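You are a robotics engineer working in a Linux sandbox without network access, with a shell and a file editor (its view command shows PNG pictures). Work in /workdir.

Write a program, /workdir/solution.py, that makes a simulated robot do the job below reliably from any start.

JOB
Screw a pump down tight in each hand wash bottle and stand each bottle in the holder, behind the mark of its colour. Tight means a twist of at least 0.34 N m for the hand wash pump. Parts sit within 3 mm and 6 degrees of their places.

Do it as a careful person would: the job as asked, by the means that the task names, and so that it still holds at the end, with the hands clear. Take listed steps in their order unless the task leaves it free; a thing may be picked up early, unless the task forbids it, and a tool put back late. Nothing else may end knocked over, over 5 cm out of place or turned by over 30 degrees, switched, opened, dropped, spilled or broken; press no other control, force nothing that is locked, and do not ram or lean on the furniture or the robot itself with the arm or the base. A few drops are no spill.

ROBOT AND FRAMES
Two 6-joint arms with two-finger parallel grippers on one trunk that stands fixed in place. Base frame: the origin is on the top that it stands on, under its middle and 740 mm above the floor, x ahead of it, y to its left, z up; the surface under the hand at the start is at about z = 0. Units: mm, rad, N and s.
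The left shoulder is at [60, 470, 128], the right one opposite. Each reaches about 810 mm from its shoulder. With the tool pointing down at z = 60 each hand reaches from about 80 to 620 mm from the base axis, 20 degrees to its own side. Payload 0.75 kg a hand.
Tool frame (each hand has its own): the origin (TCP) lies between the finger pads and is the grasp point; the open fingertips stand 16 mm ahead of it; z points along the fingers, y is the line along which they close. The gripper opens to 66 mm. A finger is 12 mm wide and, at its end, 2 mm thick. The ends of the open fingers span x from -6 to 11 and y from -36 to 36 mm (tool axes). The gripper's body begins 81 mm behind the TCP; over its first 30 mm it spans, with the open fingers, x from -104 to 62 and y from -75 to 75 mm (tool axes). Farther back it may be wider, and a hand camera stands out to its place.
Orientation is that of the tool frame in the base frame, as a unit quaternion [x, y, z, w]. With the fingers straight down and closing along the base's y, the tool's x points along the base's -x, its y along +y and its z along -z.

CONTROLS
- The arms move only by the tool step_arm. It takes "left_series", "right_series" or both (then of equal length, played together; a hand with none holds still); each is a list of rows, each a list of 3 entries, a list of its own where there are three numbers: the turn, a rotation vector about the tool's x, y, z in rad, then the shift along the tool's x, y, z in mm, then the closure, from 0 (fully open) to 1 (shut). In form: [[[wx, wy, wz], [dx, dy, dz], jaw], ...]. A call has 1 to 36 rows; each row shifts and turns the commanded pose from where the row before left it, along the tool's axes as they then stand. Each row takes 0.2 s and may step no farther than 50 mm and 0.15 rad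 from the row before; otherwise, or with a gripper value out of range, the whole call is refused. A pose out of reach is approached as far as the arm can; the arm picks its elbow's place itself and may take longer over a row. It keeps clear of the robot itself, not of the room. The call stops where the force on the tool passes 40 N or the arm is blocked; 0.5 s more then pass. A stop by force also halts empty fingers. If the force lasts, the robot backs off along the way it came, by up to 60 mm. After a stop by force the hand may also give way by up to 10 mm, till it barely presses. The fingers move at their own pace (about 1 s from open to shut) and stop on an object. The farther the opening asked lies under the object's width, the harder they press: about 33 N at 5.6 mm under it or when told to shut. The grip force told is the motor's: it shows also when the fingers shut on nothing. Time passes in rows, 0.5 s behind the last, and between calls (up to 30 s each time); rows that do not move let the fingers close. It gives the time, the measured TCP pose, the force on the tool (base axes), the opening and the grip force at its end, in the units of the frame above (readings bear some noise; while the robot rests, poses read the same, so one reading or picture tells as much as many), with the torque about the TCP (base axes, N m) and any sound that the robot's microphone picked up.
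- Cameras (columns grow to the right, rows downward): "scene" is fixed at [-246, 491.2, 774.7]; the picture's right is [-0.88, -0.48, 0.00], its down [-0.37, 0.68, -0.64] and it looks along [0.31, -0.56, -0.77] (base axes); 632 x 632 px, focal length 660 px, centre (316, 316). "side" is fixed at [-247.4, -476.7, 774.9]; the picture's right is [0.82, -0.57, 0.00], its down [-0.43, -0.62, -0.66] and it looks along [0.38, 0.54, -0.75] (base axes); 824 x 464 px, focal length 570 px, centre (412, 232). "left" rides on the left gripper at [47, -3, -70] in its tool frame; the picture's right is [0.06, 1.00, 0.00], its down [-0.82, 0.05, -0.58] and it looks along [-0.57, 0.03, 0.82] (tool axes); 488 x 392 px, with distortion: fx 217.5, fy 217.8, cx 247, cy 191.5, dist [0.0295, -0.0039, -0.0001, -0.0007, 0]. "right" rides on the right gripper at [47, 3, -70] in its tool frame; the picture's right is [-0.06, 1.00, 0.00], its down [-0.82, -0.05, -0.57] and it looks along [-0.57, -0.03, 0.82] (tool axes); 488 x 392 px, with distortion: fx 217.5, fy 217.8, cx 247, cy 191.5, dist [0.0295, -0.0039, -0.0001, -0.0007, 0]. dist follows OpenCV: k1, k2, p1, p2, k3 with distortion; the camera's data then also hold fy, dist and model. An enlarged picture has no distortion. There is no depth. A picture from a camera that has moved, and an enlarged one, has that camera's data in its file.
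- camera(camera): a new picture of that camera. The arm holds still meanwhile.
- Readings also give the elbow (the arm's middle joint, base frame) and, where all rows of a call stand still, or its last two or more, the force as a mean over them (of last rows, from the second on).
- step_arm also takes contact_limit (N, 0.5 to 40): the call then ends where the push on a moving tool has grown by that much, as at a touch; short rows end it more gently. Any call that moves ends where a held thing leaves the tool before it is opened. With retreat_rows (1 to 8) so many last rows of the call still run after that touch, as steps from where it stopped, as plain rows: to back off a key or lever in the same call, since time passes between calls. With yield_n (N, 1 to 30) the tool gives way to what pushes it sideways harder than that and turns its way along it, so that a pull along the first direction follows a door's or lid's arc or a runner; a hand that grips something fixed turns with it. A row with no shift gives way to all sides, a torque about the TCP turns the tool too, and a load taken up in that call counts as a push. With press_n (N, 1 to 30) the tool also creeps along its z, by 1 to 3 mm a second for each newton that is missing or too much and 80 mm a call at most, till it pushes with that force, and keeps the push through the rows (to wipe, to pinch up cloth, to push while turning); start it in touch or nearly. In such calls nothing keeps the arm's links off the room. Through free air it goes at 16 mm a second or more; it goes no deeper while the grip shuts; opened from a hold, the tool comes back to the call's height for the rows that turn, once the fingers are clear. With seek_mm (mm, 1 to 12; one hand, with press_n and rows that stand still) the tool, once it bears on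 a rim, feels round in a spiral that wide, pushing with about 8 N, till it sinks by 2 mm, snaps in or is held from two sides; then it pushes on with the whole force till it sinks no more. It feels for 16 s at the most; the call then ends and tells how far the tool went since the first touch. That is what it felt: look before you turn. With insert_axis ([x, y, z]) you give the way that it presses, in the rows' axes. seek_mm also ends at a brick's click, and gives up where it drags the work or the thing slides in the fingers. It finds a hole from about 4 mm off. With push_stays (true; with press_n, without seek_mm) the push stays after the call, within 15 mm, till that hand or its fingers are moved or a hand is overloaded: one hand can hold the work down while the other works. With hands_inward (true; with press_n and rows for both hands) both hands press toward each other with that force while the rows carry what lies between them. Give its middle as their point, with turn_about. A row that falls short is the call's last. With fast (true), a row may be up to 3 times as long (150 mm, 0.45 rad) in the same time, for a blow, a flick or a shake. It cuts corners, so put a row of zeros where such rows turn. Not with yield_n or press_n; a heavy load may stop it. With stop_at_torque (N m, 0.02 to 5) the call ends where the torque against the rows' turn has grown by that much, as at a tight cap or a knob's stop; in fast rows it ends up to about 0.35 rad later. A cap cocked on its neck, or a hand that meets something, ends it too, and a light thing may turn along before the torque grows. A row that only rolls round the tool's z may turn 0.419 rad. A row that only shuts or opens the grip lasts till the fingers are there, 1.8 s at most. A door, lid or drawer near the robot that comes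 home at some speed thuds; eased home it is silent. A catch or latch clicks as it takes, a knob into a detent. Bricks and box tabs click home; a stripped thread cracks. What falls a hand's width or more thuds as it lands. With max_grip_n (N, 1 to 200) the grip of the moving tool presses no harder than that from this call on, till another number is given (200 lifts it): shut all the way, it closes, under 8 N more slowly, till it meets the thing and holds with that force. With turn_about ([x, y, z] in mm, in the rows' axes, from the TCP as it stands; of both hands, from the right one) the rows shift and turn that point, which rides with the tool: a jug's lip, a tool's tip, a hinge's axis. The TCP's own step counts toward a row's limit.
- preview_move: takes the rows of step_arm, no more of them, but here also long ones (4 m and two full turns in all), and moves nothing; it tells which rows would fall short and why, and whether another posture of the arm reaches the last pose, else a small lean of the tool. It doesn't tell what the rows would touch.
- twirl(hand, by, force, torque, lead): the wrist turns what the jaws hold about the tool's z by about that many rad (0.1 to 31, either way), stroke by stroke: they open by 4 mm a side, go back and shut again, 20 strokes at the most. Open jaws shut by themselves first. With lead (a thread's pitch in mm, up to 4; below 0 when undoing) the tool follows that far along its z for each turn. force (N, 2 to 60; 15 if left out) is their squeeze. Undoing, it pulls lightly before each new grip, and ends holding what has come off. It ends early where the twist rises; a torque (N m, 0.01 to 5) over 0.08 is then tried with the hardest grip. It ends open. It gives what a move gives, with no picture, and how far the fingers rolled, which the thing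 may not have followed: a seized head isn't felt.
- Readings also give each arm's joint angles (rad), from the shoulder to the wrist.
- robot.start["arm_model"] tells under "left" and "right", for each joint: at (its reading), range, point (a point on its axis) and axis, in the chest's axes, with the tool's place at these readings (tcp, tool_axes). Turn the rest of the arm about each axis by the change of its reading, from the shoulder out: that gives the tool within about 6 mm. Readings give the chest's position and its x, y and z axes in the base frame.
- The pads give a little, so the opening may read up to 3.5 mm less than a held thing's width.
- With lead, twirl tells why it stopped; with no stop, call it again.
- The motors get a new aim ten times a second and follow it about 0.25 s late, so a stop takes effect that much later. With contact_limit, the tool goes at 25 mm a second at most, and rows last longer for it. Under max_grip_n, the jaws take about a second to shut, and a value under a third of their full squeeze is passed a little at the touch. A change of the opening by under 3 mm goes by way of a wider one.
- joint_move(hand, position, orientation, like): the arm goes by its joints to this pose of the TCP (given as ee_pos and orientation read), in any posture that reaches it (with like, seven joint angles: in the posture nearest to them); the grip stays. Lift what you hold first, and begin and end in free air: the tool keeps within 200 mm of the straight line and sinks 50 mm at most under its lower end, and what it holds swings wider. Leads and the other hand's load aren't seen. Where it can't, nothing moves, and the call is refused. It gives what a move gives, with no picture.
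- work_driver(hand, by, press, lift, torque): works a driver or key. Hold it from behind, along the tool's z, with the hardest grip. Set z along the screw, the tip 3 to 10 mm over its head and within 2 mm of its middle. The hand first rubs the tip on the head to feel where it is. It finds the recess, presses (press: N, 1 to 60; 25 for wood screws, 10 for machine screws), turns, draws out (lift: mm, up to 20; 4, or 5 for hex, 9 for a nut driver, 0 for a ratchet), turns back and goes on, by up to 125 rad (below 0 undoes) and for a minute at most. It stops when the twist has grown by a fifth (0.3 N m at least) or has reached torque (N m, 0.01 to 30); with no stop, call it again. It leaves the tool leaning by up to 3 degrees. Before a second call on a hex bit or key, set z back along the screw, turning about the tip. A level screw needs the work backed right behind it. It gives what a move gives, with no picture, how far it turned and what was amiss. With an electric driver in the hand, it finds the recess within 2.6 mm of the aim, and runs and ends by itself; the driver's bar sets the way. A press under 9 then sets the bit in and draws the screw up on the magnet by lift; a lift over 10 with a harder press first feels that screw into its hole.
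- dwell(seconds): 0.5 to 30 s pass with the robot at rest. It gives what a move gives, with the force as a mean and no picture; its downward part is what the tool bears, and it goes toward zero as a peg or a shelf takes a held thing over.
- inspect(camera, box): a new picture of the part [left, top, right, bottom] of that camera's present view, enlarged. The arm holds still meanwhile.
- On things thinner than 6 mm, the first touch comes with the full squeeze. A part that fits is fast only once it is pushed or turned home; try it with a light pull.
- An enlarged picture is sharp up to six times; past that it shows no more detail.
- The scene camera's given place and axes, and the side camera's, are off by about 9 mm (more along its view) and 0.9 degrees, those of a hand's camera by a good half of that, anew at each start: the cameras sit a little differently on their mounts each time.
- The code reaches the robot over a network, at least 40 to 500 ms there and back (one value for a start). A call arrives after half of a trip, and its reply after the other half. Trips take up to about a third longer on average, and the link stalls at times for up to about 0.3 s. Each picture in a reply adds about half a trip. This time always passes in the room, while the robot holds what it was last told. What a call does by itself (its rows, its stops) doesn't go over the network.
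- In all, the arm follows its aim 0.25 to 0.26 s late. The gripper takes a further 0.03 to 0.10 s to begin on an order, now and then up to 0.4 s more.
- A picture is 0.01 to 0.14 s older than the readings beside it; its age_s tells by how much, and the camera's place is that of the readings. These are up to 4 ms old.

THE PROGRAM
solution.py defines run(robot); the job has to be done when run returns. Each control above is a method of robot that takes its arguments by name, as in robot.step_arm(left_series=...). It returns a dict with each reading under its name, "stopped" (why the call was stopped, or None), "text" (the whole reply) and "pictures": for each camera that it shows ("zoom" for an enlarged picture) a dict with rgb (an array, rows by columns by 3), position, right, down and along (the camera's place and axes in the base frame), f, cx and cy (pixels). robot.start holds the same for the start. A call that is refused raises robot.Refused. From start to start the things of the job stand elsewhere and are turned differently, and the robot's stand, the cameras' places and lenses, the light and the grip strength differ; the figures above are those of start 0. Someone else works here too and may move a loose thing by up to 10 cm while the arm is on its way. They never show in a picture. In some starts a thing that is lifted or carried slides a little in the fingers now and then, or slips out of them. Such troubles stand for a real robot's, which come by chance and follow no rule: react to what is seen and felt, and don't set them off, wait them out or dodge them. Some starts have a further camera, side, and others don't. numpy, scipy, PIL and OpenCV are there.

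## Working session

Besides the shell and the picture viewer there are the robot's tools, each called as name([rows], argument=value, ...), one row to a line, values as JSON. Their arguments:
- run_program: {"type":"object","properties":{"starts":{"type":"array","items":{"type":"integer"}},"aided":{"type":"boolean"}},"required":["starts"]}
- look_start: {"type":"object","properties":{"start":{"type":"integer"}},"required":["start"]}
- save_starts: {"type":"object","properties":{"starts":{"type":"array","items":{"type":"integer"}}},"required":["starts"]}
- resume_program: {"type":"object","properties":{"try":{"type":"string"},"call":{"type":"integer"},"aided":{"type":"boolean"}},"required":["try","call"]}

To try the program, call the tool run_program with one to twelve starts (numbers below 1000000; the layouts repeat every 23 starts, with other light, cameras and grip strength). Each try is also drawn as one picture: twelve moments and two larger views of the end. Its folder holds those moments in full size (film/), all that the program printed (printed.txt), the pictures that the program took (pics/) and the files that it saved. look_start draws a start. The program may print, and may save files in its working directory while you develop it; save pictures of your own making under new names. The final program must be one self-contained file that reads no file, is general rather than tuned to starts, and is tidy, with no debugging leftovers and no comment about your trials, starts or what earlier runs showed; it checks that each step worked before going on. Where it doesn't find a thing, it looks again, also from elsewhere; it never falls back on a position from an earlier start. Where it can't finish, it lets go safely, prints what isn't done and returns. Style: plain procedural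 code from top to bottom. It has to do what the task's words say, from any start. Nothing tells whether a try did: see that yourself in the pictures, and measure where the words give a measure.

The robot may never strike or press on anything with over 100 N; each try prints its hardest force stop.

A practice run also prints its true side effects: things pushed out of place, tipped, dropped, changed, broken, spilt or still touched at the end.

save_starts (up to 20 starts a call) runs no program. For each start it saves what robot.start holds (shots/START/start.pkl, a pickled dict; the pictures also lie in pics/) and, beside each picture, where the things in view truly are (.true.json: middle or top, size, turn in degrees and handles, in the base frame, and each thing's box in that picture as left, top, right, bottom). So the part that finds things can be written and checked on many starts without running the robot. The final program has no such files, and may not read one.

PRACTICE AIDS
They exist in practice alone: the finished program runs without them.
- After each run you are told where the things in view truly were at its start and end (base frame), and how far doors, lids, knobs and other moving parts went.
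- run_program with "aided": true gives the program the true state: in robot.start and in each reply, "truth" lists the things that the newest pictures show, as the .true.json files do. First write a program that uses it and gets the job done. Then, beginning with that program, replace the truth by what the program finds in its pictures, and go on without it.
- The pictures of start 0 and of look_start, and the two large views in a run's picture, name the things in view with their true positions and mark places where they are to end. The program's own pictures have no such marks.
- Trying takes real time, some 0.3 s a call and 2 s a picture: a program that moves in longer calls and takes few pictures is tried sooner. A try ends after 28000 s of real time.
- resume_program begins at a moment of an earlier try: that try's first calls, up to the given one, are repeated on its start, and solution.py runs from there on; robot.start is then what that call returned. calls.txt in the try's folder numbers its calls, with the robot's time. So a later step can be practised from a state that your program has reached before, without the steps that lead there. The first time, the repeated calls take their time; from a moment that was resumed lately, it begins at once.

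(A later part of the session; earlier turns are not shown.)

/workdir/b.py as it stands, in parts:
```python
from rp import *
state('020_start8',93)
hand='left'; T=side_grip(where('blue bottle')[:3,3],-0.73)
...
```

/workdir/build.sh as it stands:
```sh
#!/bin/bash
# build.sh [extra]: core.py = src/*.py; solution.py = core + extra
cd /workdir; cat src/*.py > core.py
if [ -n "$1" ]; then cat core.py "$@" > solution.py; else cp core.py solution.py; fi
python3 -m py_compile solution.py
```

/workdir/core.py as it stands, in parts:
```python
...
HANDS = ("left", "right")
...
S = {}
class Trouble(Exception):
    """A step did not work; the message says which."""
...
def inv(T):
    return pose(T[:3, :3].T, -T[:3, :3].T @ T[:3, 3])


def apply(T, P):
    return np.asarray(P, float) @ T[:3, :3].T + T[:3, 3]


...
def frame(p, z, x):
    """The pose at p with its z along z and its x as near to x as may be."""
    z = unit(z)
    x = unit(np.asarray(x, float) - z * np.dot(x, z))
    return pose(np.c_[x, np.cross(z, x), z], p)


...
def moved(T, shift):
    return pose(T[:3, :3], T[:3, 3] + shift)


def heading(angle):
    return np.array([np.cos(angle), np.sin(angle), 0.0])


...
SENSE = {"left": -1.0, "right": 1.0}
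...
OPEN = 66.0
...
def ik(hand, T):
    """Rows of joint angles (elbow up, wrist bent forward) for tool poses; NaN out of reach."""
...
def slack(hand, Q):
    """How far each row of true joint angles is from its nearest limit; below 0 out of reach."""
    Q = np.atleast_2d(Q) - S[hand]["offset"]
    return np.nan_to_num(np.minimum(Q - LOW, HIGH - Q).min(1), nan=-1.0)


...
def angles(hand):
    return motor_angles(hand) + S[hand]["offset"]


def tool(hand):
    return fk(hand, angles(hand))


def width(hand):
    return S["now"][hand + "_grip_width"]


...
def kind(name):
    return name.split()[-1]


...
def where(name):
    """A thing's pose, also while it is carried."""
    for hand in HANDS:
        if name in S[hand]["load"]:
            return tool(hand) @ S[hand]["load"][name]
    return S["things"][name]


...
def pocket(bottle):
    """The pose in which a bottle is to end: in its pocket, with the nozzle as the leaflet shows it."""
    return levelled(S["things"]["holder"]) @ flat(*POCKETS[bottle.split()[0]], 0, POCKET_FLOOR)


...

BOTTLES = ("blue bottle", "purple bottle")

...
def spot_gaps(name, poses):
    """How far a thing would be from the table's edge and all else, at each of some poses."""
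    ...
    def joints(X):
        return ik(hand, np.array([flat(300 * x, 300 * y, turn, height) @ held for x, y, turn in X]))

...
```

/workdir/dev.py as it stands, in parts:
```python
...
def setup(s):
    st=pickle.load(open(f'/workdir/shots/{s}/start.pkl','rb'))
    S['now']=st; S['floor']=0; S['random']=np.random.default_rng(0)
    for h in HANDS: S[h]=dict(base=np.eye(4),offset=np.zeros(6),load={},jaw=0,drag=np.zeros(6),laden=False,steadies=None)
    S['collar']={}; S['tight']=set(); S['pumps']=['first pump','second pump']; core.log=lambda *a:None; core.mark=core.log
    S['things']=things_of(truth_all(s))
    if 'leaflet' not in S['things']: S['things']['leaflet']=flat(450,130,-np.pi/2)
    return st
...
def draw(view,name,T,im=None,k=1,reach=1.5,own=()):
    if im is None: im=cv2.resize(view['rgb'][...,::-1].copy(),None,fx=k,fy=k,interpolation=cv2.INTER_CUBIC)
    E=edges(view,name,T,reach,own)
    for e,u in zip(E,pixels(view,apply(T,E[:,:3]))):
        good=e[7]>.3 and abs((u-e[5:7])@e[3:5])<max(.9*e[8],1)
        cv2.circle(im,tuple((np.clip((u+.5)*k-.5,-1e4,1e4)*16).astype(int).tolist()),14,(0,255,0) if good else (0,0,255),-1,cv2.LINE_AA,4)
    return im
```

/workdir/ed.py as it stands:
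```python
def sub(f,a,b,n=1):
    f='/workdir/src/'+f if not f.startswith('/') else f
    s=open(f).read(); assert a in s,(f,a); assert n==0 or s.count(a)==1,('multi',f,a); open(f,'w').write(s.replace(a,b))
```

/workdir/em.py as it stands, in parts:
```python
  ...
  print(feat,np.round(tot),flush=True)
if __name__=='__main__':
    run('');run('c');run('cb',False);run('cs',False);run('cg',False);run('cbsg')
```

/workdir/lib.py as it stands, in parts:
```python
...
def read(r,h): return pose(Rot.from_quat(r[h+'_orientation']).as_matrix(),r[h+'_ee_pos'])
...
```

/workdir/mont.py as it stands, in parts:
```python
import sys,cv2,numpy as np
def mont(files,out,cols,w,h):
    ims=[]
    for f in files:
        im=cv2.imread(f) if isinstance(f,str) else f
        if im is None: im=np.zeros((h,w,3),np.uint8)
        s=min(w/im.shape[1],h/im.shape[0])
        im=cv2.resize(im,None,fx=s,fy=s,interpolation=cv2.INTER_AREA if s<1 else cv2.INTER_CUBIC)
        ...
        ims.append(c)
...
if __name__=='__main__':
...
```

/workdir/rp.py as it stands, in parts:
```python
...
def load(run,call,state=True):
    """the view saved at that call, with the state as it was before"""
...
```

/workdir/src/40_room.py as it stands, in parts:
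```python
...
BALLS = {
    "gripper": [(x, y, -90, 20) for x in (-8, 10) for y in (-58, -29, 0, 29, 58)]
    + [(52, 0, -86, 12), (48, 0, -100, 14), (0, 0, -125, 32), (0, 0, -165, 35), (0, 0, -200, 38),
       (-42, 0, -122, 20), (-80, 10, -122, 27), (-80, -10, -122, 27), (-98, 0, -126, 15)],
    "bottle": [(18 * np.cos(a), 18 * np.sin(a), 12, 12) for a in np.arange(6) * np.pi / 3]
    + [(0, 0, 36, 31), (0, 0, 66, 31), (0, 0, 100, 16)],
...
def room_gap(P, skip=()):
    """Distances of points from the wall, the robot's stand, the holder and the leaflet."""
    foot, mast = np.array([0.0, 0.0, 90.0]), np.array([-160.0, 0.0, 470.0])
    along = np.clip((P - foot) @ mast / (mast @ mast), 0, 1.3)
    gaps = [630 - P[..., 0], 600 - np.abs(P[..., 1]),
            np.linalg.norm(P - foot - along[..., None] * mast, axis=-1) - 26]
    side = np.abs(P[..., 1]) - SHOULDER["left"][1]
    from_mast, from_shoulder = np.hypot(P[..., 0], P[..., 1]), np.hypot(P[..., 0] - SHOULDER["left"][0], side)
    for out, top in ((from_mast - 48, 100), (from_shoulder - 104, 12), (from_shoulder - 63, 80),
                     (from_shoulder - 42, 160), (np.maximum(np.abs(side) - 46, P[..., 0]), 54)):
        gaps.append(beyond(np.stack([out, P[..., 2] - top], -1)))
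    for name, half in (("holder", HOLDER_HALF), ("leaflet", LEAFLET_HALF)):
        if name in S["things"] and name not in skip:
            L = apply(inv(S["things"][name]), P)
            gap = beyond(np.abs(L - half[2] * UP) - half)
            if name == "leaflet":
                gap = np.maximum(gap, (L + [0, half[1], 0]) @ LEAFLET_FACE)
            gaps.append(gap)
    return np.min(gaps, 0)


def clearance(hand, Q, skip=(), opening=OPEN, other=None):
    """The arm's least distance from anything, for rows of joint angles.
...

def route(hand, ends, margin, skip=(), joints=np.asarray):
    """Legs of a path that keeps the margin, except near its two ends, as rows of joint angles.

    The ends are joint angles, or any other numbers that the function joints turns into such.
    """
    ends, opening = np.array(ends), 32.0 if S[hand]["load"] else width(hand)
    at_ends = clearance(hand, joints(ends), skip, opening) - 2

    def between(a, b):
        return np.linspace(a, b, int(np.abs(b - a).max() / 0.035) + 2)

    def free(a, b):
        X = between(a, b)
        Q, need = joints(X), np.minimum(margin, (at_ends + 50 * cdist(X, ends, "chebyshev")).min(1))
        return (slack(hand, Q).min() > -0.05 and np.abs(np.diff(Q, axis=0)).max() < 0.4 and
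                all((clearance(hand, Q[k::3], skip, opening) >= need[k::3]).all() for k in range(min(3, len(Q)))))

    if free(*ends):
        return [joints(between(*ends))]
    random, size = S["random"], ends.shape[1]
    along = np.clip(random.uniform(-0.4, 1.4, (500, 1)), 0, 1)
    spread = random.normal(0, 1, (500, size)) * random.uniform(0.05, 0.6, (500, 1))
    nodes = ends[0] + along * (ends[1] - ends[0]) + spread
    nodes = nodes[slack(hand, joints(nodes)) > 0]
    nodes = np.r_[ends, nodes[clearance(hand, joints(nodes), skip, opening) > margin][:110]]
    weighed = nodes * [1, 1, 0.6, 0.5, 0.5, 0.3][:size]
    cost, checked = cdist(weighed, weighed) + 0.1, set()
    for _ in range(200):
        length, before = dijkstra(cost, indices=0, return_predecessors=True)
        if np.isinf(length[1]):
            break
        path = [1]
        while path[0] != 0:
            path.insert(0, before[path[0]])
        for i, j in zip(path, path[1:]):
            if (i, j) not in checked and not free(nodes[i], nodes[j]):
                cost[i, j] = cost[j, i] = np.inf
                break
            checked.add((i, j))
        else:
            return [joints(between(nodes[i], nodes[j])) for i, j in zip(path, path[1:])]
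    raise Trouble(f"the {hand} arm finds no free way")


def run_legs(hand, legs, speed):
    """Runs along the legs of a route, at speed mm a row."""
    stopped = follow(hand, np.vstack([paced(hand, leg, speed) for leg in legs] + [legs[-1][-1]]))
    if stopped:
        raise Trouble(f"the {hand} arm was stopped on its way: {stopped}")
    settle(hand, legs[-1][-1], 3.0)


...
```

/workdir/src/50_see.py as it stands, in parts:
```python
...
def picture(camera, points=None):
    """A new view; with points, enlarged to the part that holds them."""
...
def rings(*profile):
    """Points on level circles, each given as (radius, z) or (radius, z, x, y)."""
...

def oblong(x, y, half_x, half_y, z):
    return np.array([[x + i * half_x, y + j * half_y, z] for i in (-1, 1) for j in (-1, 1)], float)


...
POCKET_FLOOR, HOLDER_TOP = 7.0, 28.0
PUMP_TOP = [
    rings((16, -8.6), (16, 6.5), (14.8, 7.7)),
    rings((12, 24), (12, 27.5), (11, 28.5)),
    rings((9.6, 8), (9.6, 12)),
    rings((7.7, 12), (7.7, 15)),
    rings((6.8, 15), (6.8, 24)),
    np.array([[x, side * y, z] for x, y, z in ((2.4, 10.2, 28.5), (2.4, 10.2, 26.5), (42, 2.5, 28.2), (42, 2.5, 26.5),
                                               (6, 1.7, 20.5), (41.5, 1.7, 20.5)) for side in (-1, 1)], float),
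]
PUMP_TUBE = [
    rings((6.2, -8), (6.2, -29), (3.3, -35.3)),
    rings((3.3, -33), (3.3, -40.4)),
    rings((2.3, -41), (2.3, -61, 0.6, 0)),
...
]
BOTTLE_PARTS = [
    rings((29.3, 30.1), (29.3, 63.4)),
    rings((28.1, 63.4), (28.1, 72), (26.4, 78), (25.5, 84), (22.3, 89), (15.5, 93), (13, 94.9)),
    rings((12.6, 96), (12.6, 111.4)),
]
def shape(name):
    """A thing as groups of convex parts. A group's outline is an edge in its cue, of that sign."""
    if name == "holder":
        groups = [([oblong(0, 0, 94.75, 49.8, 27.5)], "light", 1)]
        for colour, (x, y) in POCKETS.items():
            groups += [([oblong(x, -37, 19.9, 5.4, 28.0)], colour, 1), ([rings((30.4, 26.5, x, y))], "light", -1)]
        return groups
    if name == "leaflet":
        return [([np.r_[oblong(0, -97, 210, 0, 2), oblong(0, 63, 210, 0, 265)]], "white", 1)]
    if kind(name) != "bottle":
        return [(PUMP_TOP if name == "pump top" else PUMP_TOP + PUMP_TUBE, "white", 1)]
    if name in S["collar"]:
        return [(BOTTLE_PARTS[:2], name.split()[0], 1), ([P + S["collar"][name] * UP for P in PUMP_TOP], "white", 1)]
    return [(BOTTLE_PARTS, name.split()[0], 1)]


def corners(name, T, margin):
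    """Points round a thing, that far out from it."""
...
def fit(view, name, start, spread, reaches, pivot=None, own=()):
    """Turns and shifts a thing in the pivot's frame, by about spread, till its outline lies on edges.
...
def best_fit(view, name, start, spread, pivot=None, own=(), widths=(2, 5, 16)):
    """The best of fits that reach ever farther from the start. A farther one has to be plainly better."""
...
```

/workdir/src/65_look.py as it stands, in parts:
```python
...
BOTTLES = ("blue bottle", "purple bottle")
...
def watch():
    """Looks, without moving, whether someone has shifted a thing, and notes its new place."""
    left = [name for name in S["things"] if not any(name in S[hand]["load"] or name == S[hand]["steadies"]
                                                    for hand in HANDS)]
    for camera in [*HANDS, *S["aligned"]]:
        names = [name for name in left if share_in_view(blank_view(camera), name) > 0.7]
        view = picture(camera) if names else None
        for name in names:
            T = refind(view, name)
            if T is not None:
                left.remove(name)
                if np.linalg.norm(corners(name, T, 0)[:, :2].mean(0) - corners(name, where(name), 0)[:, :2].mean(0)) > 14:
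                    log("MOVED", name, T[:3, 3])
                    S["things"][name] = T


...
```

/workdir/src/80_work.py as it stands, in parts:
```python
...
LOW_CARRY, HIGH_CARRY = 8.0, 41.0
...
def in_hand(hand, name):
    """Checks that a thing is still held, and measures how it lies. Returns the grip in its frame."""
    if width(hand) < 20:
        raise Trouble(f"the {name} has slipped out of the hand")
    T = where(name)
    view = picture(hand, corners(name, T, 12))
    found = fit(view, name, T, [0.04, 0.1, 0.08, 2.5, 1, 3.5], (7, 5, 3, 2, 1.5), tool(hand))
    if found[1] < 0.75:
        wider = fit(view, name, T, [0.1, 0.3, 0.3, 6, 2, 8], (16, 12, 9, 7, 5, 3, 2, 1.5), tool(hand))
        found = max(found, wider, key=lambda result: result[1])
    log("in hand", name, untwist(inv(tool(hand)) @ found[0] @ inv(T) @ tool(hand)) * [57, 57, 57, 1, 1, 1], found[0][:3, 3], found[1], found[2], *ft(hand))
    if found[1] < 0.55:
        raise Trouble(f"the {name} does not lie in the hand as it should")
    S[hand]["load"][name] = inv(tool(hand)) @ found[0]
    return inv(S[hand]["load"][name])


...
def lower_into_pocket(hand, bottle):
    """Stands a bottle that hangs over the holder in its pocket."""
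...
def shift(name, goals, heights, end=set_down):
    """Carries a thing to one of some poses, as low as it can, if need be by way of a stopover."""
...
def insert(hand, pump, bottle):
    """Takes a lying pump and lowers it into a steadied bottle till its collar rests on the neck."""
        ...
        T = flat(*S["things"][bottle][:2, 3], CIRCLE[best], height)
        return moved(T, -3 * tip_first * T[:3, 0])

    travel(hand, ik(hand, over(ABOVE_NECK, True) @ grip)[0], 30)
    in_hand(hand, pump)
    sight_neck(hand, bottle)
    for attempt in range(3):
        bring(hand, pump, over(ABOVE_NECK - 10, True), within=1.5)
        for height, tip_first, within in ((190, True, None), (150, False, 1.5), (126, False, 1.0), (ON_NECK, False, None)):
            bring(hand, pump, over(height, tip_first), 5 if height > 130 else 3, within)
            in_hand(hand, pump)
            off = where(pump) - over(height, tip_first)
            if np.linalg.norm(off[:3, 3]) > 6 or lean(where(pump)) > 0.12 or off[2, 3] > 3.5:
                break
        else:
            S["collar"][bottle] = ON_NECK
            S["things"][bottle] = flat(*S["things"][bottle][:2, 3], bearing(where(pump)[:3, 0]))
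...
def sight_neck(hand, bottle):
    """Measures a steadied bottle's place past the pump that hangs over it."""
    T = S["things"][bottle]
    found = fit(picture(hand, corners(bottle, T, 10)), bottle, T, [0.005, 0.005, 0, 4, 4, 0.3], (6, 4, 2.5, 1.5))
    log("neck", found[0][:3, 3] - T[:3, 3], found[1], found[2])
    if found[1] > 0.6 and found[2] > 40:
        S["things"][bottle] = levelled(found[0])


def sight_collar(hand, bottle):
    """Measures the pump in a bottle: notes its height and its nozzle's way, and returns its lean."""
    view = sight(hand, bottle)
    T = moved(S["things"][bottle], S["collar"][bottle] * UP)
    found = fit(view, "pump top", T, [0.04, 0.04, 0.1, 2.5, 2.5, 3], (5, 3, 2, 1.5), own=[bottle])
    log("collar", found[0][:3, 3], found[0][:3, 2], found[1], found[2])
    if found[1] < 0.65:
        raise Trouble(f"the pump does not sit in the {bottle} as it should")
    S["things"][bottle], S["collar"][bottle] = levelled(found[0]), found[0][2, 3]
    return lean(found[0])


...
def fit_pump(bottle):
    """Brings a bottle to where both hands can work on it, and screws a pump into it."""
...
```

```bash
cd /workdir && python3 - <<'EOF'
from ed import sub
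s=open('src/50_see.py').read()
a=s.index('PUMP_TOP = ['); b=s.index('PUMP_TUBE = [')
s=s[:a]+'''PUMP_TOP = [
    rings((16, -8.6), (16, 6.1), (14.8, 7.3)),
    rings((6.8, 21.4), (12, 24.1), (12, 27.5), (11, 28.5)),
    rings((9.6, 7), (9.6, 10.5)),
    rings((7.7, 10), (7.7, 15.3)),
    rings((6.8, 15), (6.8, 24)),
    np.array([[x, side * y, z] for x, y in ((2.4, 9.8), (39.5, 3.3), (42.8, 1.7))
              for side in (-1, 1) for z in (26.1, 28.3)]),
    pipe([6, 0, 23.1], [38.7, 0, 23.1], 2.4),
    pipe([38.2, 0, 23.6], [41.1, 0, 18.8], 2.2),
]
'''+s[b:]
open('src/50_see.py','w').write(s)
sub('50_see.py','''def oblong(''','''def pipe(a, b, radius):
    return apply(frame(a, np.subtract(b, a), [0, 1, 0]), rings((radius, 0), (radius, np.linalg.norm(np.subtract(b, a)))))


def oblong(''')
sub('50_see.py','''    if kind(name) != "bottle":
''','''    if kind(name) == "neck":
        return [(BOTTLE_PARTS, name.split()[0], 1), ([rings((MOUTH, 111.4))], name.split()[0], -1)]
    if kind(name) != "bottle":
''')
sub('50_see.py','BOTTLE_PARTS = [','MOUTH = 10.4\nBOTTLE_PARTS = [')
EOF
./build.sh; cat > a.py <<'EOF'
from rp import *
fs=[]
for r,c,name in (('020_start10',165,'blue bottle'),('020_start10',275,'blue bottle'),('020_start10',284,'blue bottle'),('020_start10',425,'blue bottle'),('020_start8',166,'purple bottle')):
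    v=load(r,c)
    T=where(name); n=name.replace('bottle','neck')
    for m in (9.6,10,10.4,10.8):
        core.MOUTH=m
        R=[fit(v,n,moved(T,[dx,dy,0]),[0.005, 0.005, 0, 4, 4, 1],(2,1.5,1.2),own=[name]) for dy in (-3,0,3) for dx in (-3,0,3)]
        R.sort(key=lambda f:-f[1])
        print(c,m,[('%.2f'%f[1],(f[0]-T)[:3,3].round(1).tolist()) for f in R[:5]])
        if m==10.4: cv2.imwrite(f'v/c{c}.png',draw(v,n,R[0][0],k=1.5,own=[name])); fs.append(f'v/c{c}.png')
os.system('python3 mont.py v/m.png 3 660 540 '+' '.join(fs))
EOF
python3 a.py
```

```text
165 9.6 [('0.82', [-1.5, -0.9, -0.2]), ('0.80', [-0.0, -0.7, -0.1]), ('0.73', [-0.4, -0.9, -0.5]), ('0.63', [-3.8, 4.2, -0.4]), ('0.59', [3.4, -0.1, -0.4])]
165 10 [('0.94', [-0.0, -0.7, -0.1]), ('0.80', [-1.5, -1.0, -0.2]), ('0.79', [-0.4, -0.9, -0.6]), ('0.65', [-3.8, 4.2, -0.4]), ('0.59', [3.4, -0.0, -0.5])]
165 10.4 [('0.95', [-0.0, -0.7, -0.0]), ('0.85', [-1.1, -1.1, -0.3]), ('0.85', [-0.4, -0.9, -0.5]), ('0.60', [-3.8, 4.2, -0.4]), ('0.59', [3.4, 0.1, -0.4])]
165 10.8 [('0.93', [-0.0, -0.7, -0.1]), ('0.84', [-0.3, -0.9, -0.4]), ('0.82', [-1.5, -1.0, -0.2]), ('0.73', [1.5, -0.9, -0.4]), ('0.59', [-3.8, 4.2, -0.3])]
275 9.6 [('0.77', [1.6, 0.2, -0.4]), ('0.76', [0.3, 0.2, -0.2]), ('0.74', [-1.1, -0.4, -0.6]), ('0.67', [0.2, -1.5, -0.4]), ('0.66', [-3.0, 3.4, -0.8])]
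275 10 [('0.87', [-0.8, -0.3, -0.9]), ('0.85', [0.3, 0.2, -0.2]), ('0.82', [1.2, 0.3, -0.4]), ('0.73', [0.3, -1.4, -0.4]), ('0.67', [-3.0, 3.4, -0.8])]
275 10.4 [('0.90', [0.2, 0.1, -0.2]), ('0.87', [-0.6, -0.1, -0.9]), ('0.87', [1.0, 0.3, -0.3]), ('0.76', [0.2, -1.3, -0.4]), ('0.66', [-3.1, 3.6, -0.7])]
275 10.8 [('0.94', [0.2, 0.1, -0.2]), ('0.89', [-0.3, -0.0, -0.7]), ('0.75', [0.3, -1.3, -0.3]), ('0.73', [2.0, 0.2, -0.3]), ('0.64', [-3.1, 3.6, -0.7])]
284 9.6 [('0.81', [0.0, 0.9, 0.0]), ('0.79', [-0.4, 0.0, -0.1]), ('0.75', [-0.6, -0.0, -0.4]), ('0.71', [2.0, -0.5, 0.0]), ('0.67', [0.6, -2.0, 0.0])]
284 10 [('0.84', [-0.0, 0.6, -0.0]), ('0.81', [-0.4, 0.0, -0.1]), ('0.81', [-0.6, -0.0, -0.4]), ('0.76', [1.9, -0.5, -0.0]), ('0.70', [0.3, -1.8, 0.1])]
284 10.4 [('0.91', [-0.4, 0.0, -0.0]), ('0.86', [-0.1, 0.4, 0.0]), ('0.85', [-0.5, -0.0, -0.3]), ('0.79', [1.9, -0.5, 0.0]), ('0.66', [-1.2, 1.6, -0.2])]
284 10.8 [('0.92', [-0.4, 0.0, 0.0]), ('0.89', [-0.5, 0.0, -0.1]), ('0.88', [-0.1, 0.3, 0.0]), ('0.81', [1.9, -0.5, 0.0]), ('0.66', [0.5, -2.4, 0.2])]
425 9.6 [('0.87', [0.9, 1.1, -0.1]), ('0.84', [-0.9, 3.3, -0.7]), ('0.72', [-1.8, 2.8, -0.3]), ('0.66', [0.4, 0.7, -0.6]), ('0.54', [2.1, -2.3, -0.3])]
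425 10 [('0.90', [0.9, 1.1, -0.1]), ('0.86', [-1.0, 3.3, -0.6]), ('0.72', [0.4, 0.7, -0.6]), ('0.67', [-2.1, 2.8, -0.5]), ('0.59', [1.8, -2.0, -0.3])]
425 10.4 [('0.90', [0.9, 1.1, -0.1]), ('0.85', [-1.0, 3.3, -0.7]), ('0.79', [0.6, 0.8, -0.3]), ('0.65', [-2.1, 2.8, -0.6]), ('0.60', [1.7, -1.8, -0.4])]
425 10.8 [('0.86', [0.7, 0.9, -0.2]), ('0.83', [-0.9, 3.3, -0.6]), ('0.82', [1.0, 1.1, -0.3]), ('0.65', [-2.1, 2.8, -0.7]), ('0.56', [2.3, -2.1, -0.4])]
166 9.6 [('0.81', [3.2, 0.9, 0.1]), ('0.78', [3.0, 0.5, -0.3]), ('0.73', [0.8, 1.0, -0.0]), ('0.71', [0.7, 0.6, -0.5]), ('0.62', [3.2, -0.8, -0.6])]
166 10 [('0.82', [3.2, 0.8, 0.1]), ('0.79', [2.9, 0.5, -0.4]), ('0.78', [0.8, 1.0, -0.1]), ('0.72', [0.6, 0.6, -0.5]), ('0.62', [3.2, -0.9, -0.6])]
166 10.4 [('0.84', [3.2, 0.8, 0.1]), ('0.84', [0.7, 0.6, -0.4]), ('0.84', [0.7, 0.9, -0.1]), ('0.80', [2.9, 0.4, -0.5]), ('0.62', [3.2, -0.8, -0.6])]
166 10.8 [('0.87', [0.7, 0.6, -0.3]), ('0.87', [0.7, 0.8, -0.1]), ('0.85', [3.2, 0.9, 0.1]), ('0.82', [2.8, 0.4, -0.6]), ('0.62', [3.2, -0.8, -0.6])]
```

View /workdir/v/m.png

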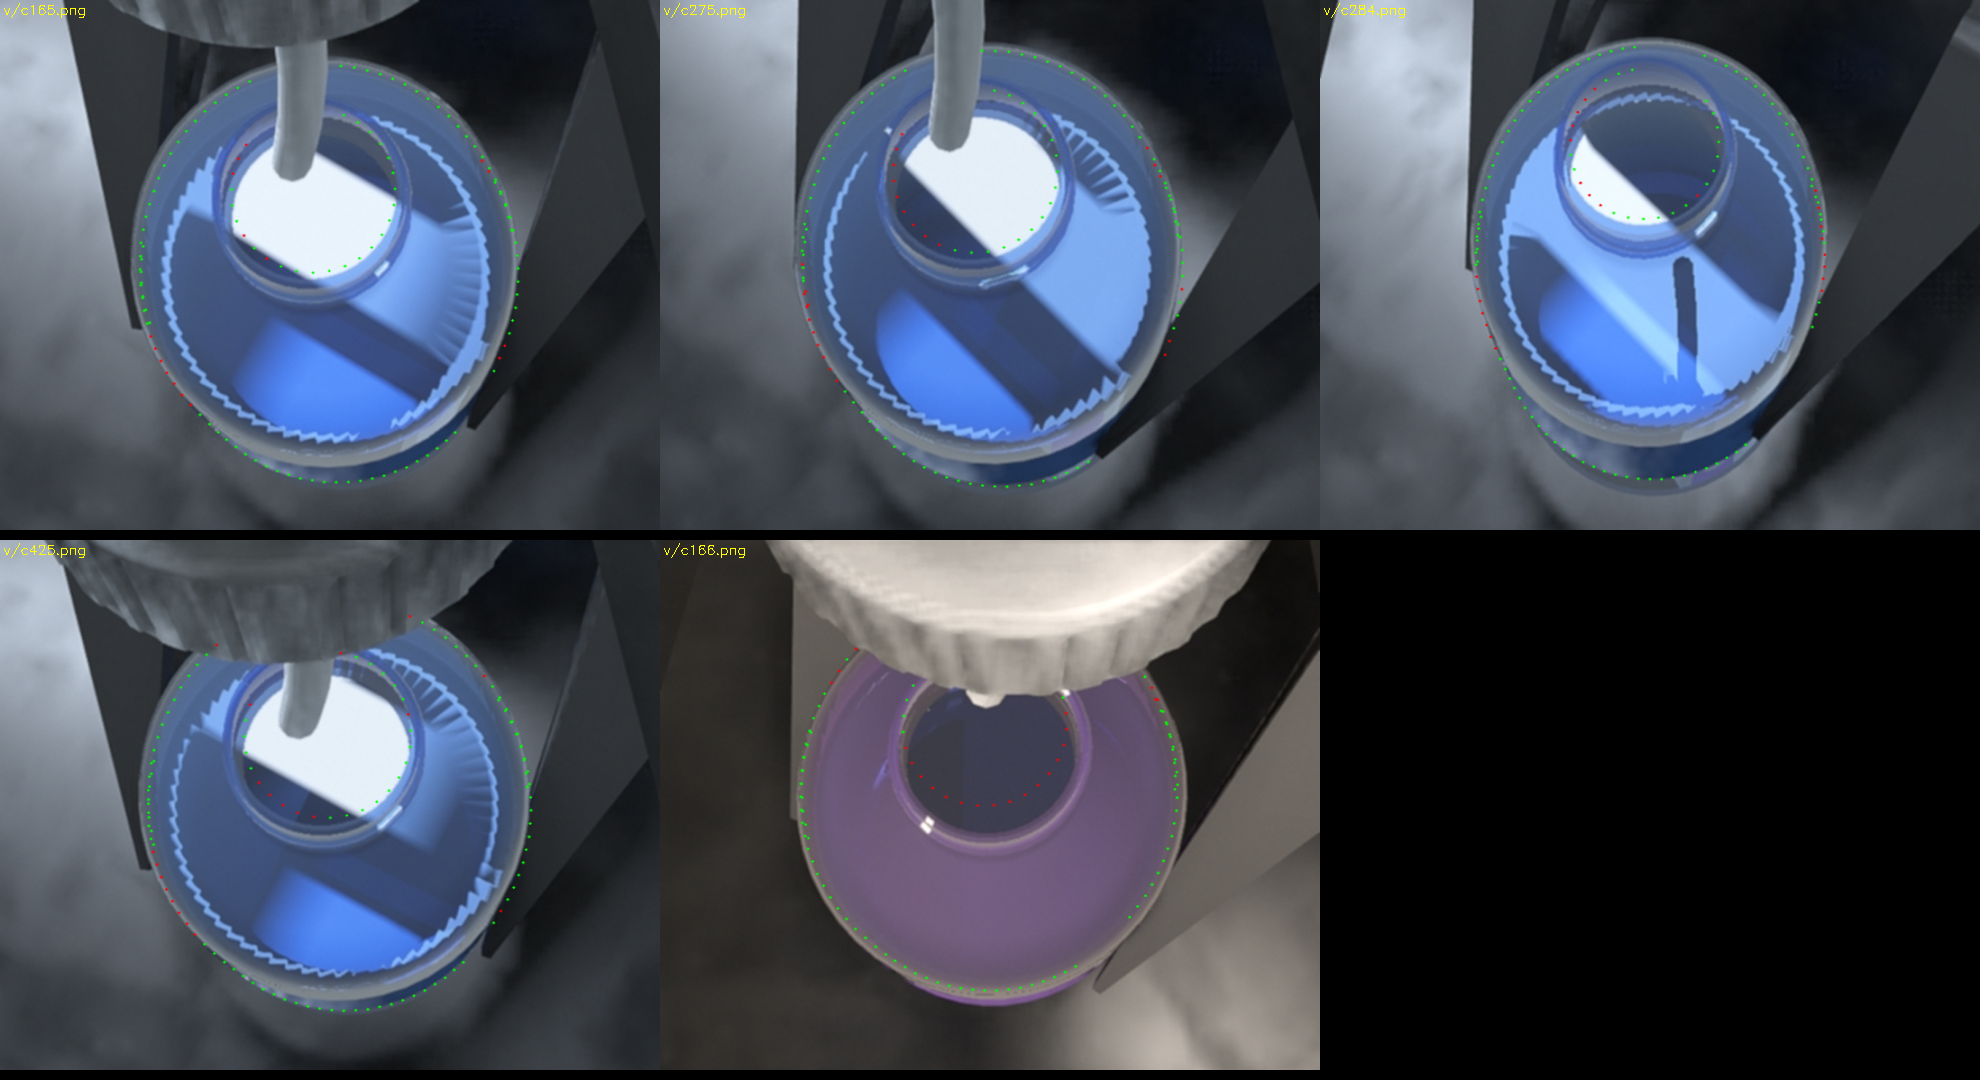

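```bash
cd /workdir && python3 - <<'EOF'
from ed import sub
sub('50_see.py','MOUTH = 10.4\n','')
sub('50_see.py','rings((MOUTH, 111.4))','rings((10.6, 111.4))')
sub('80_work.py','''    T = S["things"][bottle]
    found = fit(picture(hand, corners(bottle, T, 10)), bottle, T, [0.005, 0.005, 0, 4, 4, 0.3], (6, 4, 2.5, 1.5))
''','''    T = S["things"][bottle]
    view, neck = picture(hand, corners(bottle, T, 10)), bottle.replace("bottle", "neck")
    fits = [fit(view, neck, moved(T, [x, y, 0]), [0.005, 0.005, 0, 4, 4, 1], (2, 1.5, 1.2), own=[bottle])
            for x in (-3, 0, 3) for y in (-3, 0, 3)]
    found = max(fits, key=lambda result: result[1] - 0.03 * np.linalg.norm((result[0] - T)[:2, 3]))
''')
sub('80_work.py','if found[1] > 0.6 and found[2] > 40:','if found[1] > 0.75 and found[2] > 40:')
sub('80_work.py','''    found = fit(view, name, T, [0.04, 0.1, 0.08, 2.5, 1, 3.5], (7, 5, 3, 2, 1.5), tool(hand))
    if found[1] < 0.75:
        wider = fit(view, name, T, [0.1, 0.3, 0.3, 6, 2, 8], (16, 12, 9, 7, 5, 3, 2, 1.5), tool(hand))
        found = max(found, wider, key=lambda result: result[1])
''','''    found = best_fit(view, name, T, [0.04, 0.1, 0.08, 2.5, 1, 3.5], tool(hand))
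''')
sub('80_work.py','''    found = fit(view, "pump top", T, [0.04, 0.04, 0.1, 2.5, 2.5, 3], (5, 3, 2, 1.5), own=[bottle])''','''    found = best_fit(view, "pump top", T, [0.04, 0.04, 0.1, 2.5, 2.5, 3], own=[bottle], widths=(3, 5, 9))''')
sub('80_work.py','((190, True, None), (150','((203, True, None), (150')
sub('65_look.py','''                if np.linalg.norm(corners(name, T, 0)[:, :2].mean(0) - corners(name, where(name), 0)[:, :2].mean(0)) > 14:''','''                if np.linalg.norm((T - where(name))[:2, 3]) > (35 if name == "leaflet" else 14):''')
s=open('src/40_room.py').read()
a=s.index('def route('); b=s.index('def run_legs')
s=s[:a]+'''def route(hand, ends, margin, skip=(), joints=np.asarray):
    """Legs of a path that keeps the margin, except near its two ends, as rows of joint angles.

    The ends are joint angles, or any other numbers that the function joints turns into such.
    Where no such path is found, it settles for a smaller margin.
    """
    for share, count in ((1.0, 110), (0.75, 160), (0.5, 220)):
        legs = find_route(hand, np.array(ends), share * margin, skip, joints, count)
        if legs:
            return legs
    raise Trouble(f"the {hand} arm finds no free way")


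def find_route(hand, ends, margin, skip, joints, count):
    """The shortest free path through that many random waypoints, or None."""
    opening = 32.0 if S[hand]["load"] else width(hand)
    at_ends = clearance(hand, joints(ends), skip, opening) - 2

    def between(a, b):
        return np.linspace(a, b, int(np.abs(b - a).max() / 0.035) + 2)

    def free(a, b):
        X = between(a, b)
        Q, need = joints(X), np.minimum(margin, (at_ends + 50 * cdist(X, ends, "chebyshev")).min(1))
        return (slack(hand, Q).min() > -0.05 and np.abs(np.diff(Q, axis=0)).max() < 0.4 and
                all((clearance(hand, Q[k::4], skip, opening) >= need[k::4]).all() for k in range(min(4, len(Q)))))

    if free(*ends):
        return [joints(between(*ends))]
    random, size = S["random"], ends.shape[1]
    along = np.clip(random.uniform(-0.6, 1.6, (5 * count, 1)), 0, 1)
    spread = random.normal(0, 1, (5 * count, size)) * random.uniform(0.2, 0.8, (5 * count, 1)) ** 2
    nodes = ends[0] + along * (ends[1] - ends[0]) + spread
    nodes = nodes[slack(hand, joints(nodes)) > 0]
    nodes = np.r_[ends, nodes[clearance(hand, joints(nodes), skip, opening) > margin + 3][:count]]
    weighed = nodes * [1, 1, 0.6, 0.5, 0.5, 0.3][:size]
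    cost, checked = cdist(weighed, weighed) ** 1.1 + 0.1, set()
    for _ in range(2 * count):
        length, before = dijkstra(cost, indices=0, return_predecessors=True)
        if np.isinf(length[1]):
            break
        path = [1]
        while path[0] != 0:
            path.insert(0, before[path[0]])
        blocked = [(i, j) for i, j in zip(path, path[1:]) if (i, j) not in checked and not free(nodes[i], nodes[j])]
        checked.update(zip(path, path[1:]))
        if not blocked:
            return [joints(between(nodes[i], nodes[j])) for i, j in zip(path, path[1:])]
        for i, j in blocked:
            cost[i, j] = cost[j, i] = np.inf
    return None


'''+s[b:]
open('src/40_room.py','w').write(s)
EOF
./build.sh; cat > t3.py <<'EOF'
"""dry run of the whole plan with perfect arms and eyes. usage: t3.py starts seed [jitter]"""
from dev import *
import traceback
MSG=[]; ST={}
core.angles=lambda h:S[h]['q']
core.motor_angles=core.angles
core.width=lambda h:S[h]['w']
def follow(h,Q,**k):
    Q=np.atleast_2d(Q); ST['rows']+=len(Q)+3
    assert not np.isnan(Q).any()
    ST['jump']=max(ST['jump'],np.abs(np.diff(np.r_[[S[h]['q']],Q],axis=0)).max())
    S[h]['q']=Q[-1].copy()
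core.follow=follow
def set_jaws(h,o,**k):
    S[h]['jaw']=max(1-o/OPEN,0); S[h]['w']=o if o else ST['thick']; ST['rows']+=11; return S[h]['w']
core.set_jaws=set_jaws
_g=core.grasp
def grasp(h,n,g,t): ST['thick']=t; _g(h,n,g,t)
core.grasp=grasp
core.settle=lambda *a,**k:None
core.sight=lambda *a:None; core.watch=lambda:None; core.sight_neck=lambda *a:None; core.sight_collar=lambda *a:0
core.in_hand=lambda h,n:inv(S[h]['load'][n]); core.picture=lambda *a:None; core.recheck=lambda *a:True
def felt(h):
    d=np.abs(S[h]['q'][5]-ST.get('roll',S[h]['q'][5])); ST['roll']=S[h]['q'][5]
    ST['turned']+=d if d<0.4 else 0.3
    return 0.12+max(0,ST['turned']-ST['need'])*1.1
core.twist_felt=felt
_s=core.screw
def screw(h,b): ST.update(turned=0,need=S['random'].uniform(8.5,12)); _s(h,b)
core.screw=screw
_fr=core.find_route
def fr(h,e,m,s,j,c):
    t=time.time(); r=_fr(h,e,m,s,j,c)
    if c>110 and r: MSG.append('[m%.0f]'%m)
    return r
core.find_route=fr
def lg(*a):
    if a[0]=='SHIFT': MSG.append('%s%s %s h%d (%.0f,%.0f)'%('' if a[5] else 'VIA ',a[1].replace(' bottle',''),a[2][0],a[4],*a[3][:2]))
    if a[0]=='STATION': MSG.append('ST(%.0f,%.0f)'%tuple(a[4][:2]))
def jitter(rnd):
    name=rnd.choice([n for n in S['things'] if n!='leaflet']); T=S['things'][name]
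    for _ in range(200):
        T2=moved(T,rnd.uniform(40,100)*heading(rnd.uniform(0,6.3)))
        if name=='holder':
            S['things'][name]=T2
            ok=all(spot_gaps(n,[S['things'][n]])[0]>8 for n in S['things'] if kind(n) in BALLS) and room_gap(corners('holder',T2,0),('holder',)).min()>8
            S['things'][name]=T
        else: ok=spot_gaps(name,[T2])[0]>8
        if ok: S['things'][name]=T2; MSG.append('<%s %.0f %.0f>'%(name,*T2[:2,3])); return
def dry(s,seed,jit):
    st=setup(s); S['random']=np.random.default_rng(s+seed); MSG.clear(); t=time.time(); core.log=lg
    ST.clear(); ST.update(rows=0,jump=0)
    for h in HANDS:
        side=-SENSE[h]; S[h].update(q=ik(h, frame([210, side * 380, 340], [0, -side * 0.2, -1], [0, side, 0]))[0],w=66.)
    if jit: jitter(np.random.default_rng(1000*seed+s))
    try:
        for b in BOTTLES: core.fit_pump(b)
        for b in BOTTLES: core.stand(b) if hasattr(core,'stand') else core.shift(b, [pocket(b)], [HIGH_CARRY], lambda hand, name, _: lower_into_pocket(hand, name))
    except Trouble as e: MSG.append('FAIL '+str(e)+' @'+'>'.join(f.name for f in traceback.extract_tb(e.__traceback__)[1:]))
    print(s,' | '.join(MSG),'jump %.2f sim %.0fs cpu %.0fs'%(ST['jump'],ST['rows']*.2,time.time()-t),flush=True)
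if __name__=='__main__':
    for s in eval(sys.argv[1]): dry(s,int(sys.argv[2]),len(sys.argv)>3)
EOF
export OPENBLAS_NUM_THREADS=1; (timeout 560 python3 t3.py 'range(0,12)' 0 > p1.out 2>&1 & timeout 560 python3 t3.py 'range(12,23)' 0 > p2.out 2>&1; wait); cat p1.out p2.out
```

```text
Traceback (most recent call last):
  File "/workdir/t3.py", line 62, in <module>
    for s in eval(sys.argv[1]): dry(s,int(sys.argv[2]),len(sys.argv)>3)
                                ~~~^^^^^^^^^^^^^^^^^^^^^^^^^^^^^^^^^^^^
  File "/workdir/t3.py", line 57, in dry
    for b in BOTTLES: core.fit_pump(b)
                      ~~~~~~~~~~~~~^^^
  File "/workdir/core.py", line 1634, in fit_pump
    shift(bottle, [flat(*place[:2], yaw) for yaw in sorted(CIRCLE, key=abs)], [LOW_CARRY, HIGH_CARRY])
    ~~~~~^^^^^^^^^^^^^^^^^^^^^^^^^^^^^^^^^^^^^^^^^^^^^^^^^^^^^^^^^^^^^^^^^^^^^^^^^^^^^^^^^^^^^^^^^^^^^
  File "/workdir/core.py", line 1446, in shift
    pick(hand, name, grip)
    ~~~~^^^^^^^^^^^^^^^^^^
  File "/workdir/core.py", line 1352, in pick
    take(hand, name, lambda T: T @ grip, AJAR, 24.5 if open_bottle else 30.5)
    ~~~~^^^^^^^^^^^^^^^^^^^^^^^^^^^^^^^^^^^^^^^^^^^^^^^^^^^^^^^^^^^^^^^^^^^^^
  File "/workdir/core.py", line 1346, in take
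    grasp(hand, name, before(0), thickness)
    ~~~~~^^^^^^^^^^^^^^^^^^^^^^^^^^^^^^^^^^
  File "/workdir/t3.py", line 18, in grasp
    def grasp(h,n,g,t): ST['thick']=t; _g(h,n,g,t)
                                       ~~^^^^^^^^^
  File "/workdir/core.py", line 1316, in grasp
    log("gripped", untwist(inv(grip) @ tool(hand)), *ft(hand))
                                                     ^^
NameError: name 'ft' is not defined. Did you mean: 'fk'?
Traceback (most recent call last):
  File "/workdir/t3.py", line 62, in <module>
    for s in eval(sys.argv[1]): dry(s,int(sys.argv[2]),len(sys.argv)>3)
                                ~~~^^^^^^^^^^^^^^^^^^^^^^^^^^^^^^^^^^^^
  File "/workdir/t3.py", line 57, in dry
    for b in BOTTLES: core.fit_pump(b)
                      ~~~~~~~~~~~~~^^^
  File "/workdir/core.py", line 1636, in fit_pump
    steady(OTHER[top], bottle, azimuth)
    ~~~~~~^^^^^^^^^^^^^^^^^^^^^^^^^^^^^
  File "/workdir/core.py", line 1464, in steady
    take(hand, bottle, lambda T: side_grip(T[:3, 3], azimuth), OPEN, 55.5)
    ~~~~^^^^^^^^^^^^^^^^^^^^^^^^^^^^^^^^^^^^^^^^^^^^^^^^^^^^^^^^^^^^^^^^^^
  File "/workdir/core.py", line 1346, in take
    grasp(hand, name, before(0), thickness)
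    ~~~~~^^^^^^^^^^^^^^^^^^^^^^^^^^^^^^^^^^
  File "/workdir/t3.py", line 18, in grasp
    def grasp(h,n,g,t): ST['thick']=t; _g(h,n,g,t)
                                       ~~^^^^^^^^^
  File "/workdir/core.py", line 1316, in grasp
    log("gripped", untwist(inv(grip) @ tool(hand)), *ft(hand))
                                                     ^^
NameError: name 'ft' is not defined. Did you mean: 'fk'?
```

```bash
cd /workdir && sed -i 's/^MSG=\[\]; ST={}/MSG=[]; ST={}; core.ft=lambda h:()/' t3.py && cat > par.sh <<'EOF'
#!/bin/bash
export OPENBLAS_NUM_THREADS=1; cd /workdir
(timeout 570 python3 t3.py 'range(0,23,2)' "$@" > p1.out 2>&1 & timeout 570 python3 t3.py 'range(1,23,2)' "$@" > p2.out 2>&1; wait); cat p1.out p2.out | sort -n -s -k1,1
EOF
chmod +x par.sh; ./par.sh 0
```

```text
0 ST(-20,-180) | blue r h8 (-20,-180) | FAIL the left arm finds no free way @fit_pump>steady>take>route jump 0.13 sim 33s cpu 8s
1 ST(190,-135) | blue r h8 (190,-135) | ST(10,165) | purple l h8 (10,165) | [m16] | blue r h41 (226,42) | purple l h41 (220,137) jump 0.14 sim 509s cpu 8s
2 ST(55,-150) | blue r h8 (55,-150) | second pump l h8 (250,315) | ST(40,240) | purple l h8 (40,240) | blue r h41 (185,94) | purple l h41 (193,-1) jump 0.14 sim 546s cpu 9s
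3 first pump r h8 (160,-270) | ST(205,-195) | blue r h8 (205,-195) | ST(-5,195) | purple l h8 (-5,195) | FAIL the right arm finds no free way @fit_pump>steady>take>route jump 0.14 sim 265s cpu 13s
4 ST(143,-130) | second pump l h8 (10,285) | ST(250,210) | purple l h8 (250,210) | blue r h41 (143,128) | purple l h41 (159,34) jump 0.14 sim 513s cpu 6s
5 ST(-20,-180) | blue r h8 (-20,-180) | FAIL the left arm finds no free way @fit_pump>steady>take>route jump 0.13 sim 32s cpu 8s
6 ST(-5,-195) | blue r h8 (-5,-195) | FAIL the left arm finds no free way @fit_pump>steady>take>route jump 0.13 sim 33s cpu 8s
7 ST(280,-210) | blue r h41 (280,-210) | [m16] | second pump l h8 (205,360) | ST(65,215) | VIA blue r h41 (310,0) | blue l h41 (224,193) | purple l h41 (228,98) jump 0.14 sim 559s cpu 50s
8 ST(-20,-180) | blue r h8 (-20,-180) | FAIL the left arm finds no free way @fit_pump>steady>take>route jump 0.13 sim 33s cpu 8s
9 ST(-4,-211) | FAIL the left arm finds no free way @fit_pump>steady>take>route jump 0.00 sim 0s cpu 7s
10 first pump r h8 (265,-330) | ST(160,-225) | blue r h8 (160,-225) | ST(-20,165) | purple l h8 (-20,165) | FAIL the right arm finds no free way @fit_pump>steady>take>route jump 0.14 sim 256s cpu 11s
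11 first pump r h8 (190,-300) | ST(40,-210) | blue r h8 (40,-210) | [m16] | second pump l h8 (205,270) | ST(145,135) | purple l h8 (145,135) | blue r h41 (212,-133) | purple l h41 (187,-42) jump 0.14 sim 539s cpu 10s
12 ST(71,-144) | second pump l h8 (190,330) | ST(17,196) | blue r h41 (243,125) | purple l h41 (216,34) jump 0.14 sim 466s cpu 6s
13 ST(220,-165) | blue r h8 (220,-165) | second pump l h8 (250,360) | ST(70,255) | purple l h8 (70,255) | [m16] | blue r h41 (198,113) | purple l h41 (216,19) jump 0.14 sim 483s cpu 8s
14 ST(220,-240) | blue r h8 (220,-240) | second pump l h8 (265,345) | ST(55,180) | purple l h8 (55,180) | blue r h41 (235,87) | purple l h41 (231,-8) jump 0.14 sim 527s cpu 7s
15 ST(220,-195) | blue r h41 (220,-195) | ST(-20,195) | purple l h8 (-20,195) | FAIL the right arm finds no free way @fit_pump>steady>take>route jump 0.14 sim 264s cpu 54s
16 ST(115,-165) | blue r h8 (115,-165) | ST(55,180) | purple l h8 (55,180) | blue l h41 (249,89) | purple l h41 (239,-6) jump 0.14 sim 476s cpu 6s
17 ST(34,-206) | second pump l h8 (295,315) | ST(55,195) | purple l h8 (55,195) | blue r h41 (211,76) | purple l h41 (226,-18) jump 0.14 sim 484s cpu 7s
18 ST(280,-105) | blue r h8 (280,-105) | second pump l h8 (265,300) | ST(175,240) | purple l h8 (175,240) | blue r h41 (162,59) | purple l h41 (164,-36) | [m4] jump 0.14 sim 506s cpu 12s
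19 first pump r h8 (250,-270) | ST(100,-225) | blue r h8 (100,-225) | ST(130,255) | purple l h8 (130,255) | VIA blue r h41 (100,60) | blue l h41 (206,63) | purple l h41 (194,-31) jump 0.14 sim 570s cpu 7s
20 ST(115,-150) | blue r h8 (115,-150) | second pump l h8 (235,330) | ST(40,225) | purple l h8 (40,225) | [m16] | blue l h41 (205,114) | purple l h41 (240,26) jump 0.13 sim 517s cpu 8s
21 ST(-5,-195) | blue r h8 (-5,-195) | FAIL the left arm finds no free way @fit_pump>steady>take>route jump 0.13 sim 33s cpu 9s
22 ST(190,-165) | blue r h8 (190,-165) | second pump l h8 (205,315) | ST(40,240) | purple l h8 (40,240) | blue r h41 (202,107) | purple l h41 (181,14) jump 0.13 sim 520s cpu 7s
```

```bash
cd /workdir && python3 - <<'EOF'
from ed import sub
sub('40_room.py','''            np.linalg.norm(P - foot - along[..., None] * mast, axis=-1) - 26]
''','''            np.linalg.norm(P - foot - along[..., None] * mast, axis=-1) - 26,
            np.where(P[..., 0] < along * mast[0], np.abs(P[..., 1]), np.inf)]
''')
sub('40_room.py','''    """Distances of points from the wall, the robot's stand, the holder and the leaflet."""''','''    """Distances of points from the wall, the robot's mast and all behind it, its feet, the holder and the leaflet."""''')
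EOF
./build.sh; ./par.sh 0
```

```text
0 ST(265,-240) | blue r h8 (265,-240) | second pump l h8 (130,255) | ST(160,195) | purple l h8 (160,195) | [m16] | blue r h41 (187,12) | purple l h41 (210,-81) | [m7] jump 0.13 sim 513s cpu 20s
1 ST(190,-135) | blue r h8 (190,-135) | ST(10,165) | purple l h8 (10,165) | [m16] | blue r h41 (226,42) | purple l h41 (220,137) jump 0.14 sim 509s cpu 8s
2 ST(55,-150) | blue r h8 (55,-150) | second pump l h8 (250,315) | ST(40,240) | purple l h8 (40,240) | blue r h41 (185,94) | purple l h41 (193,-1) jump 0.14 sim 546s cpu 10s
3 first pump r h8 (160,-270) | ST(205,-195) | blue r h8 (205,-195) | second pump l h8 (220,255) | ST(25,195) | purple l h8 (25,195) | blue r h41 (207,88) | purple l h41 (217,-7) jump 0.14 sim 540s cpu 11s
4 ST(143,-130) | second pump l h8 (10,285) | ST(250,210) | purple l h8 (250,210) | blue r h41 (143,128) | purple l h41 (159,34) jump 0.14 sim 513s cpu 7s
5 ST(235,-255) | blue r h8 (235,-255) | ST(130,150) | purple l h8 (130,150) | [m11] | blue r h41 (213,-90) | purple l h41 (139,-31) jump 0.14 sim 500s cpu 13s
6 ST(265,-225) | blue r h8 (265,-225) | ST(190,165) | purple l h8 (190,165) | blue r h41 (178,-20) | purple l h41 (160,-114) | [m7] jump 0.13 sim 519s cpu 10s
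7 ST(280,-210) | blue r h41 (280,-210) | [m16] | second pump l h8 (205,360) | ST(65,215) | VIA blue r h41 (310,0) | blue l h41 (224,193) | purple l h41 (228,98) jump 0.14 sim 559s cpu 59s
8 first pump r h8 (190,-300) | ST(40,-240) | blue r h8 (40,-240) | ST(100,165) | purple l h8 (100,165) | blue r h41 (187,-10) | purple l h41 (192,-105) jump 0.14 sim 542s cpu 15s
9 ST(-20,-240) | blue r h8 (-20,-240) | second pump l h8 (220,300) | ST(67,181) | FAIL the left arm finds no free way @fit_pump>insert>travel>route jump 0.13 sim 279s cpu 12s
10 first pump r h8 (265,-330) | ST(160,-225) | blue r h8 (160,-225) | second pump l h8 (160,270) | second pump l h8 (160,270) | second pump l h8 (160,270) | FAIL there is no place to work on the purple bottle @fit_pump jump 0.14 sim 317s cpu 9s
11 first pump r h8 (190,-300) | ST(40,-210) | blue r h8 (40,-210) | [m16] | second pump l h8 (205,270) | ST(145,135) | purple l h8 (145,135) | blue r h41 (212,-133) | purple l h41 (187,-42) jump 0.14 sim 539s cpu 11s
12 ST(71,-144) | second pump l h8 (190,330) | ST(17,196) | blue r h41 (243,125) | purple l h41 (216,34) jump 0.14 sim 467s cpu 8s
13 ST(220,-165) | blue r h8 (220,-165) | second pump l h8 (250,360) | ST(70,255) | purple l h8 (70,255) | [m16] | blue r h41 (198,113) | purple l h41 (216,19) jump 0.14 sim 483s cpu 9s
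14 ST(220,-240) | blue r h8 (220,-240) | second pump l h8 (265,345) | ST(55,180) | purple l h8 (55,180) | blue r h41 (235,87) | purple l h41 (231,-8) jump 0.14 sim 527s cpu 9s
15 ST(220,-195) | blue r h41 (220,-195) | ST(115,255) | purple l h8 (115,255) | blue r h41 (205,112) | purple l h41 (193,18) jump 0.14 sim 510s cpu 67s
16 ST(115,-165) | blue r h8 (115,-165) | ST(55,180) | purple l h8 (55,180) | blue l h41 (249,89) | purple l h41 (239,-6) jump 0.14 sim 478s cpu 7s
17 ST(34,-206) | second pump l h8 (295,315) | ST(55,195) | purple l h8 (55,195) | blue r h41 (211,76) | purple l h41 (226,-18) jump 0.14 sim 484s cpu 10s
18 ST(280,-105) | blue r h8 (280,-105) | second pump l h8 (265,300) | ST(175,240) | purple l h8 (175,240) | blue r h41 (162,59) | purple l h41 (164,-36) | [m4] jump 0.14 sim 506s cpu 13s
19 first pump r h8 (250,-270) | ST(100,-225) | blue r h8 (100,-225) | ST(130,255) | purple l h8 (130,255) | VIA blue r h41 (100,60) | blue l h41 (206,63) | purple l h41 (194,-31) jump 0.14 sim 570s cpu 9s
20 ST(115,-150) | blue r h8 (115,-150) | second pump l h8 (235,330) | ST(40,225) | purple l h8 (40,225) | [m16] | blue l h41 (205,114) | purple l h41 (240,26) jump 0.13 sim 517s cpu 9s
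21 first pump r h8 (190,-210) | first pump r h8 (190,-210) | first pump r h8 (190,-210) | FAIL there is no place to work on the blue bottle @fit_pump jump 0.13 sim 92s cpu 11s
22 ST(190,-165) | blue r h8 (190,-165) | second pump l h8 (205,315) | ST(40,240) | purple l h8 (40,240) | blue r h41 (202,107) | purple l h41 (181,14) jump 0.13 sim 520s cpu 7s
```

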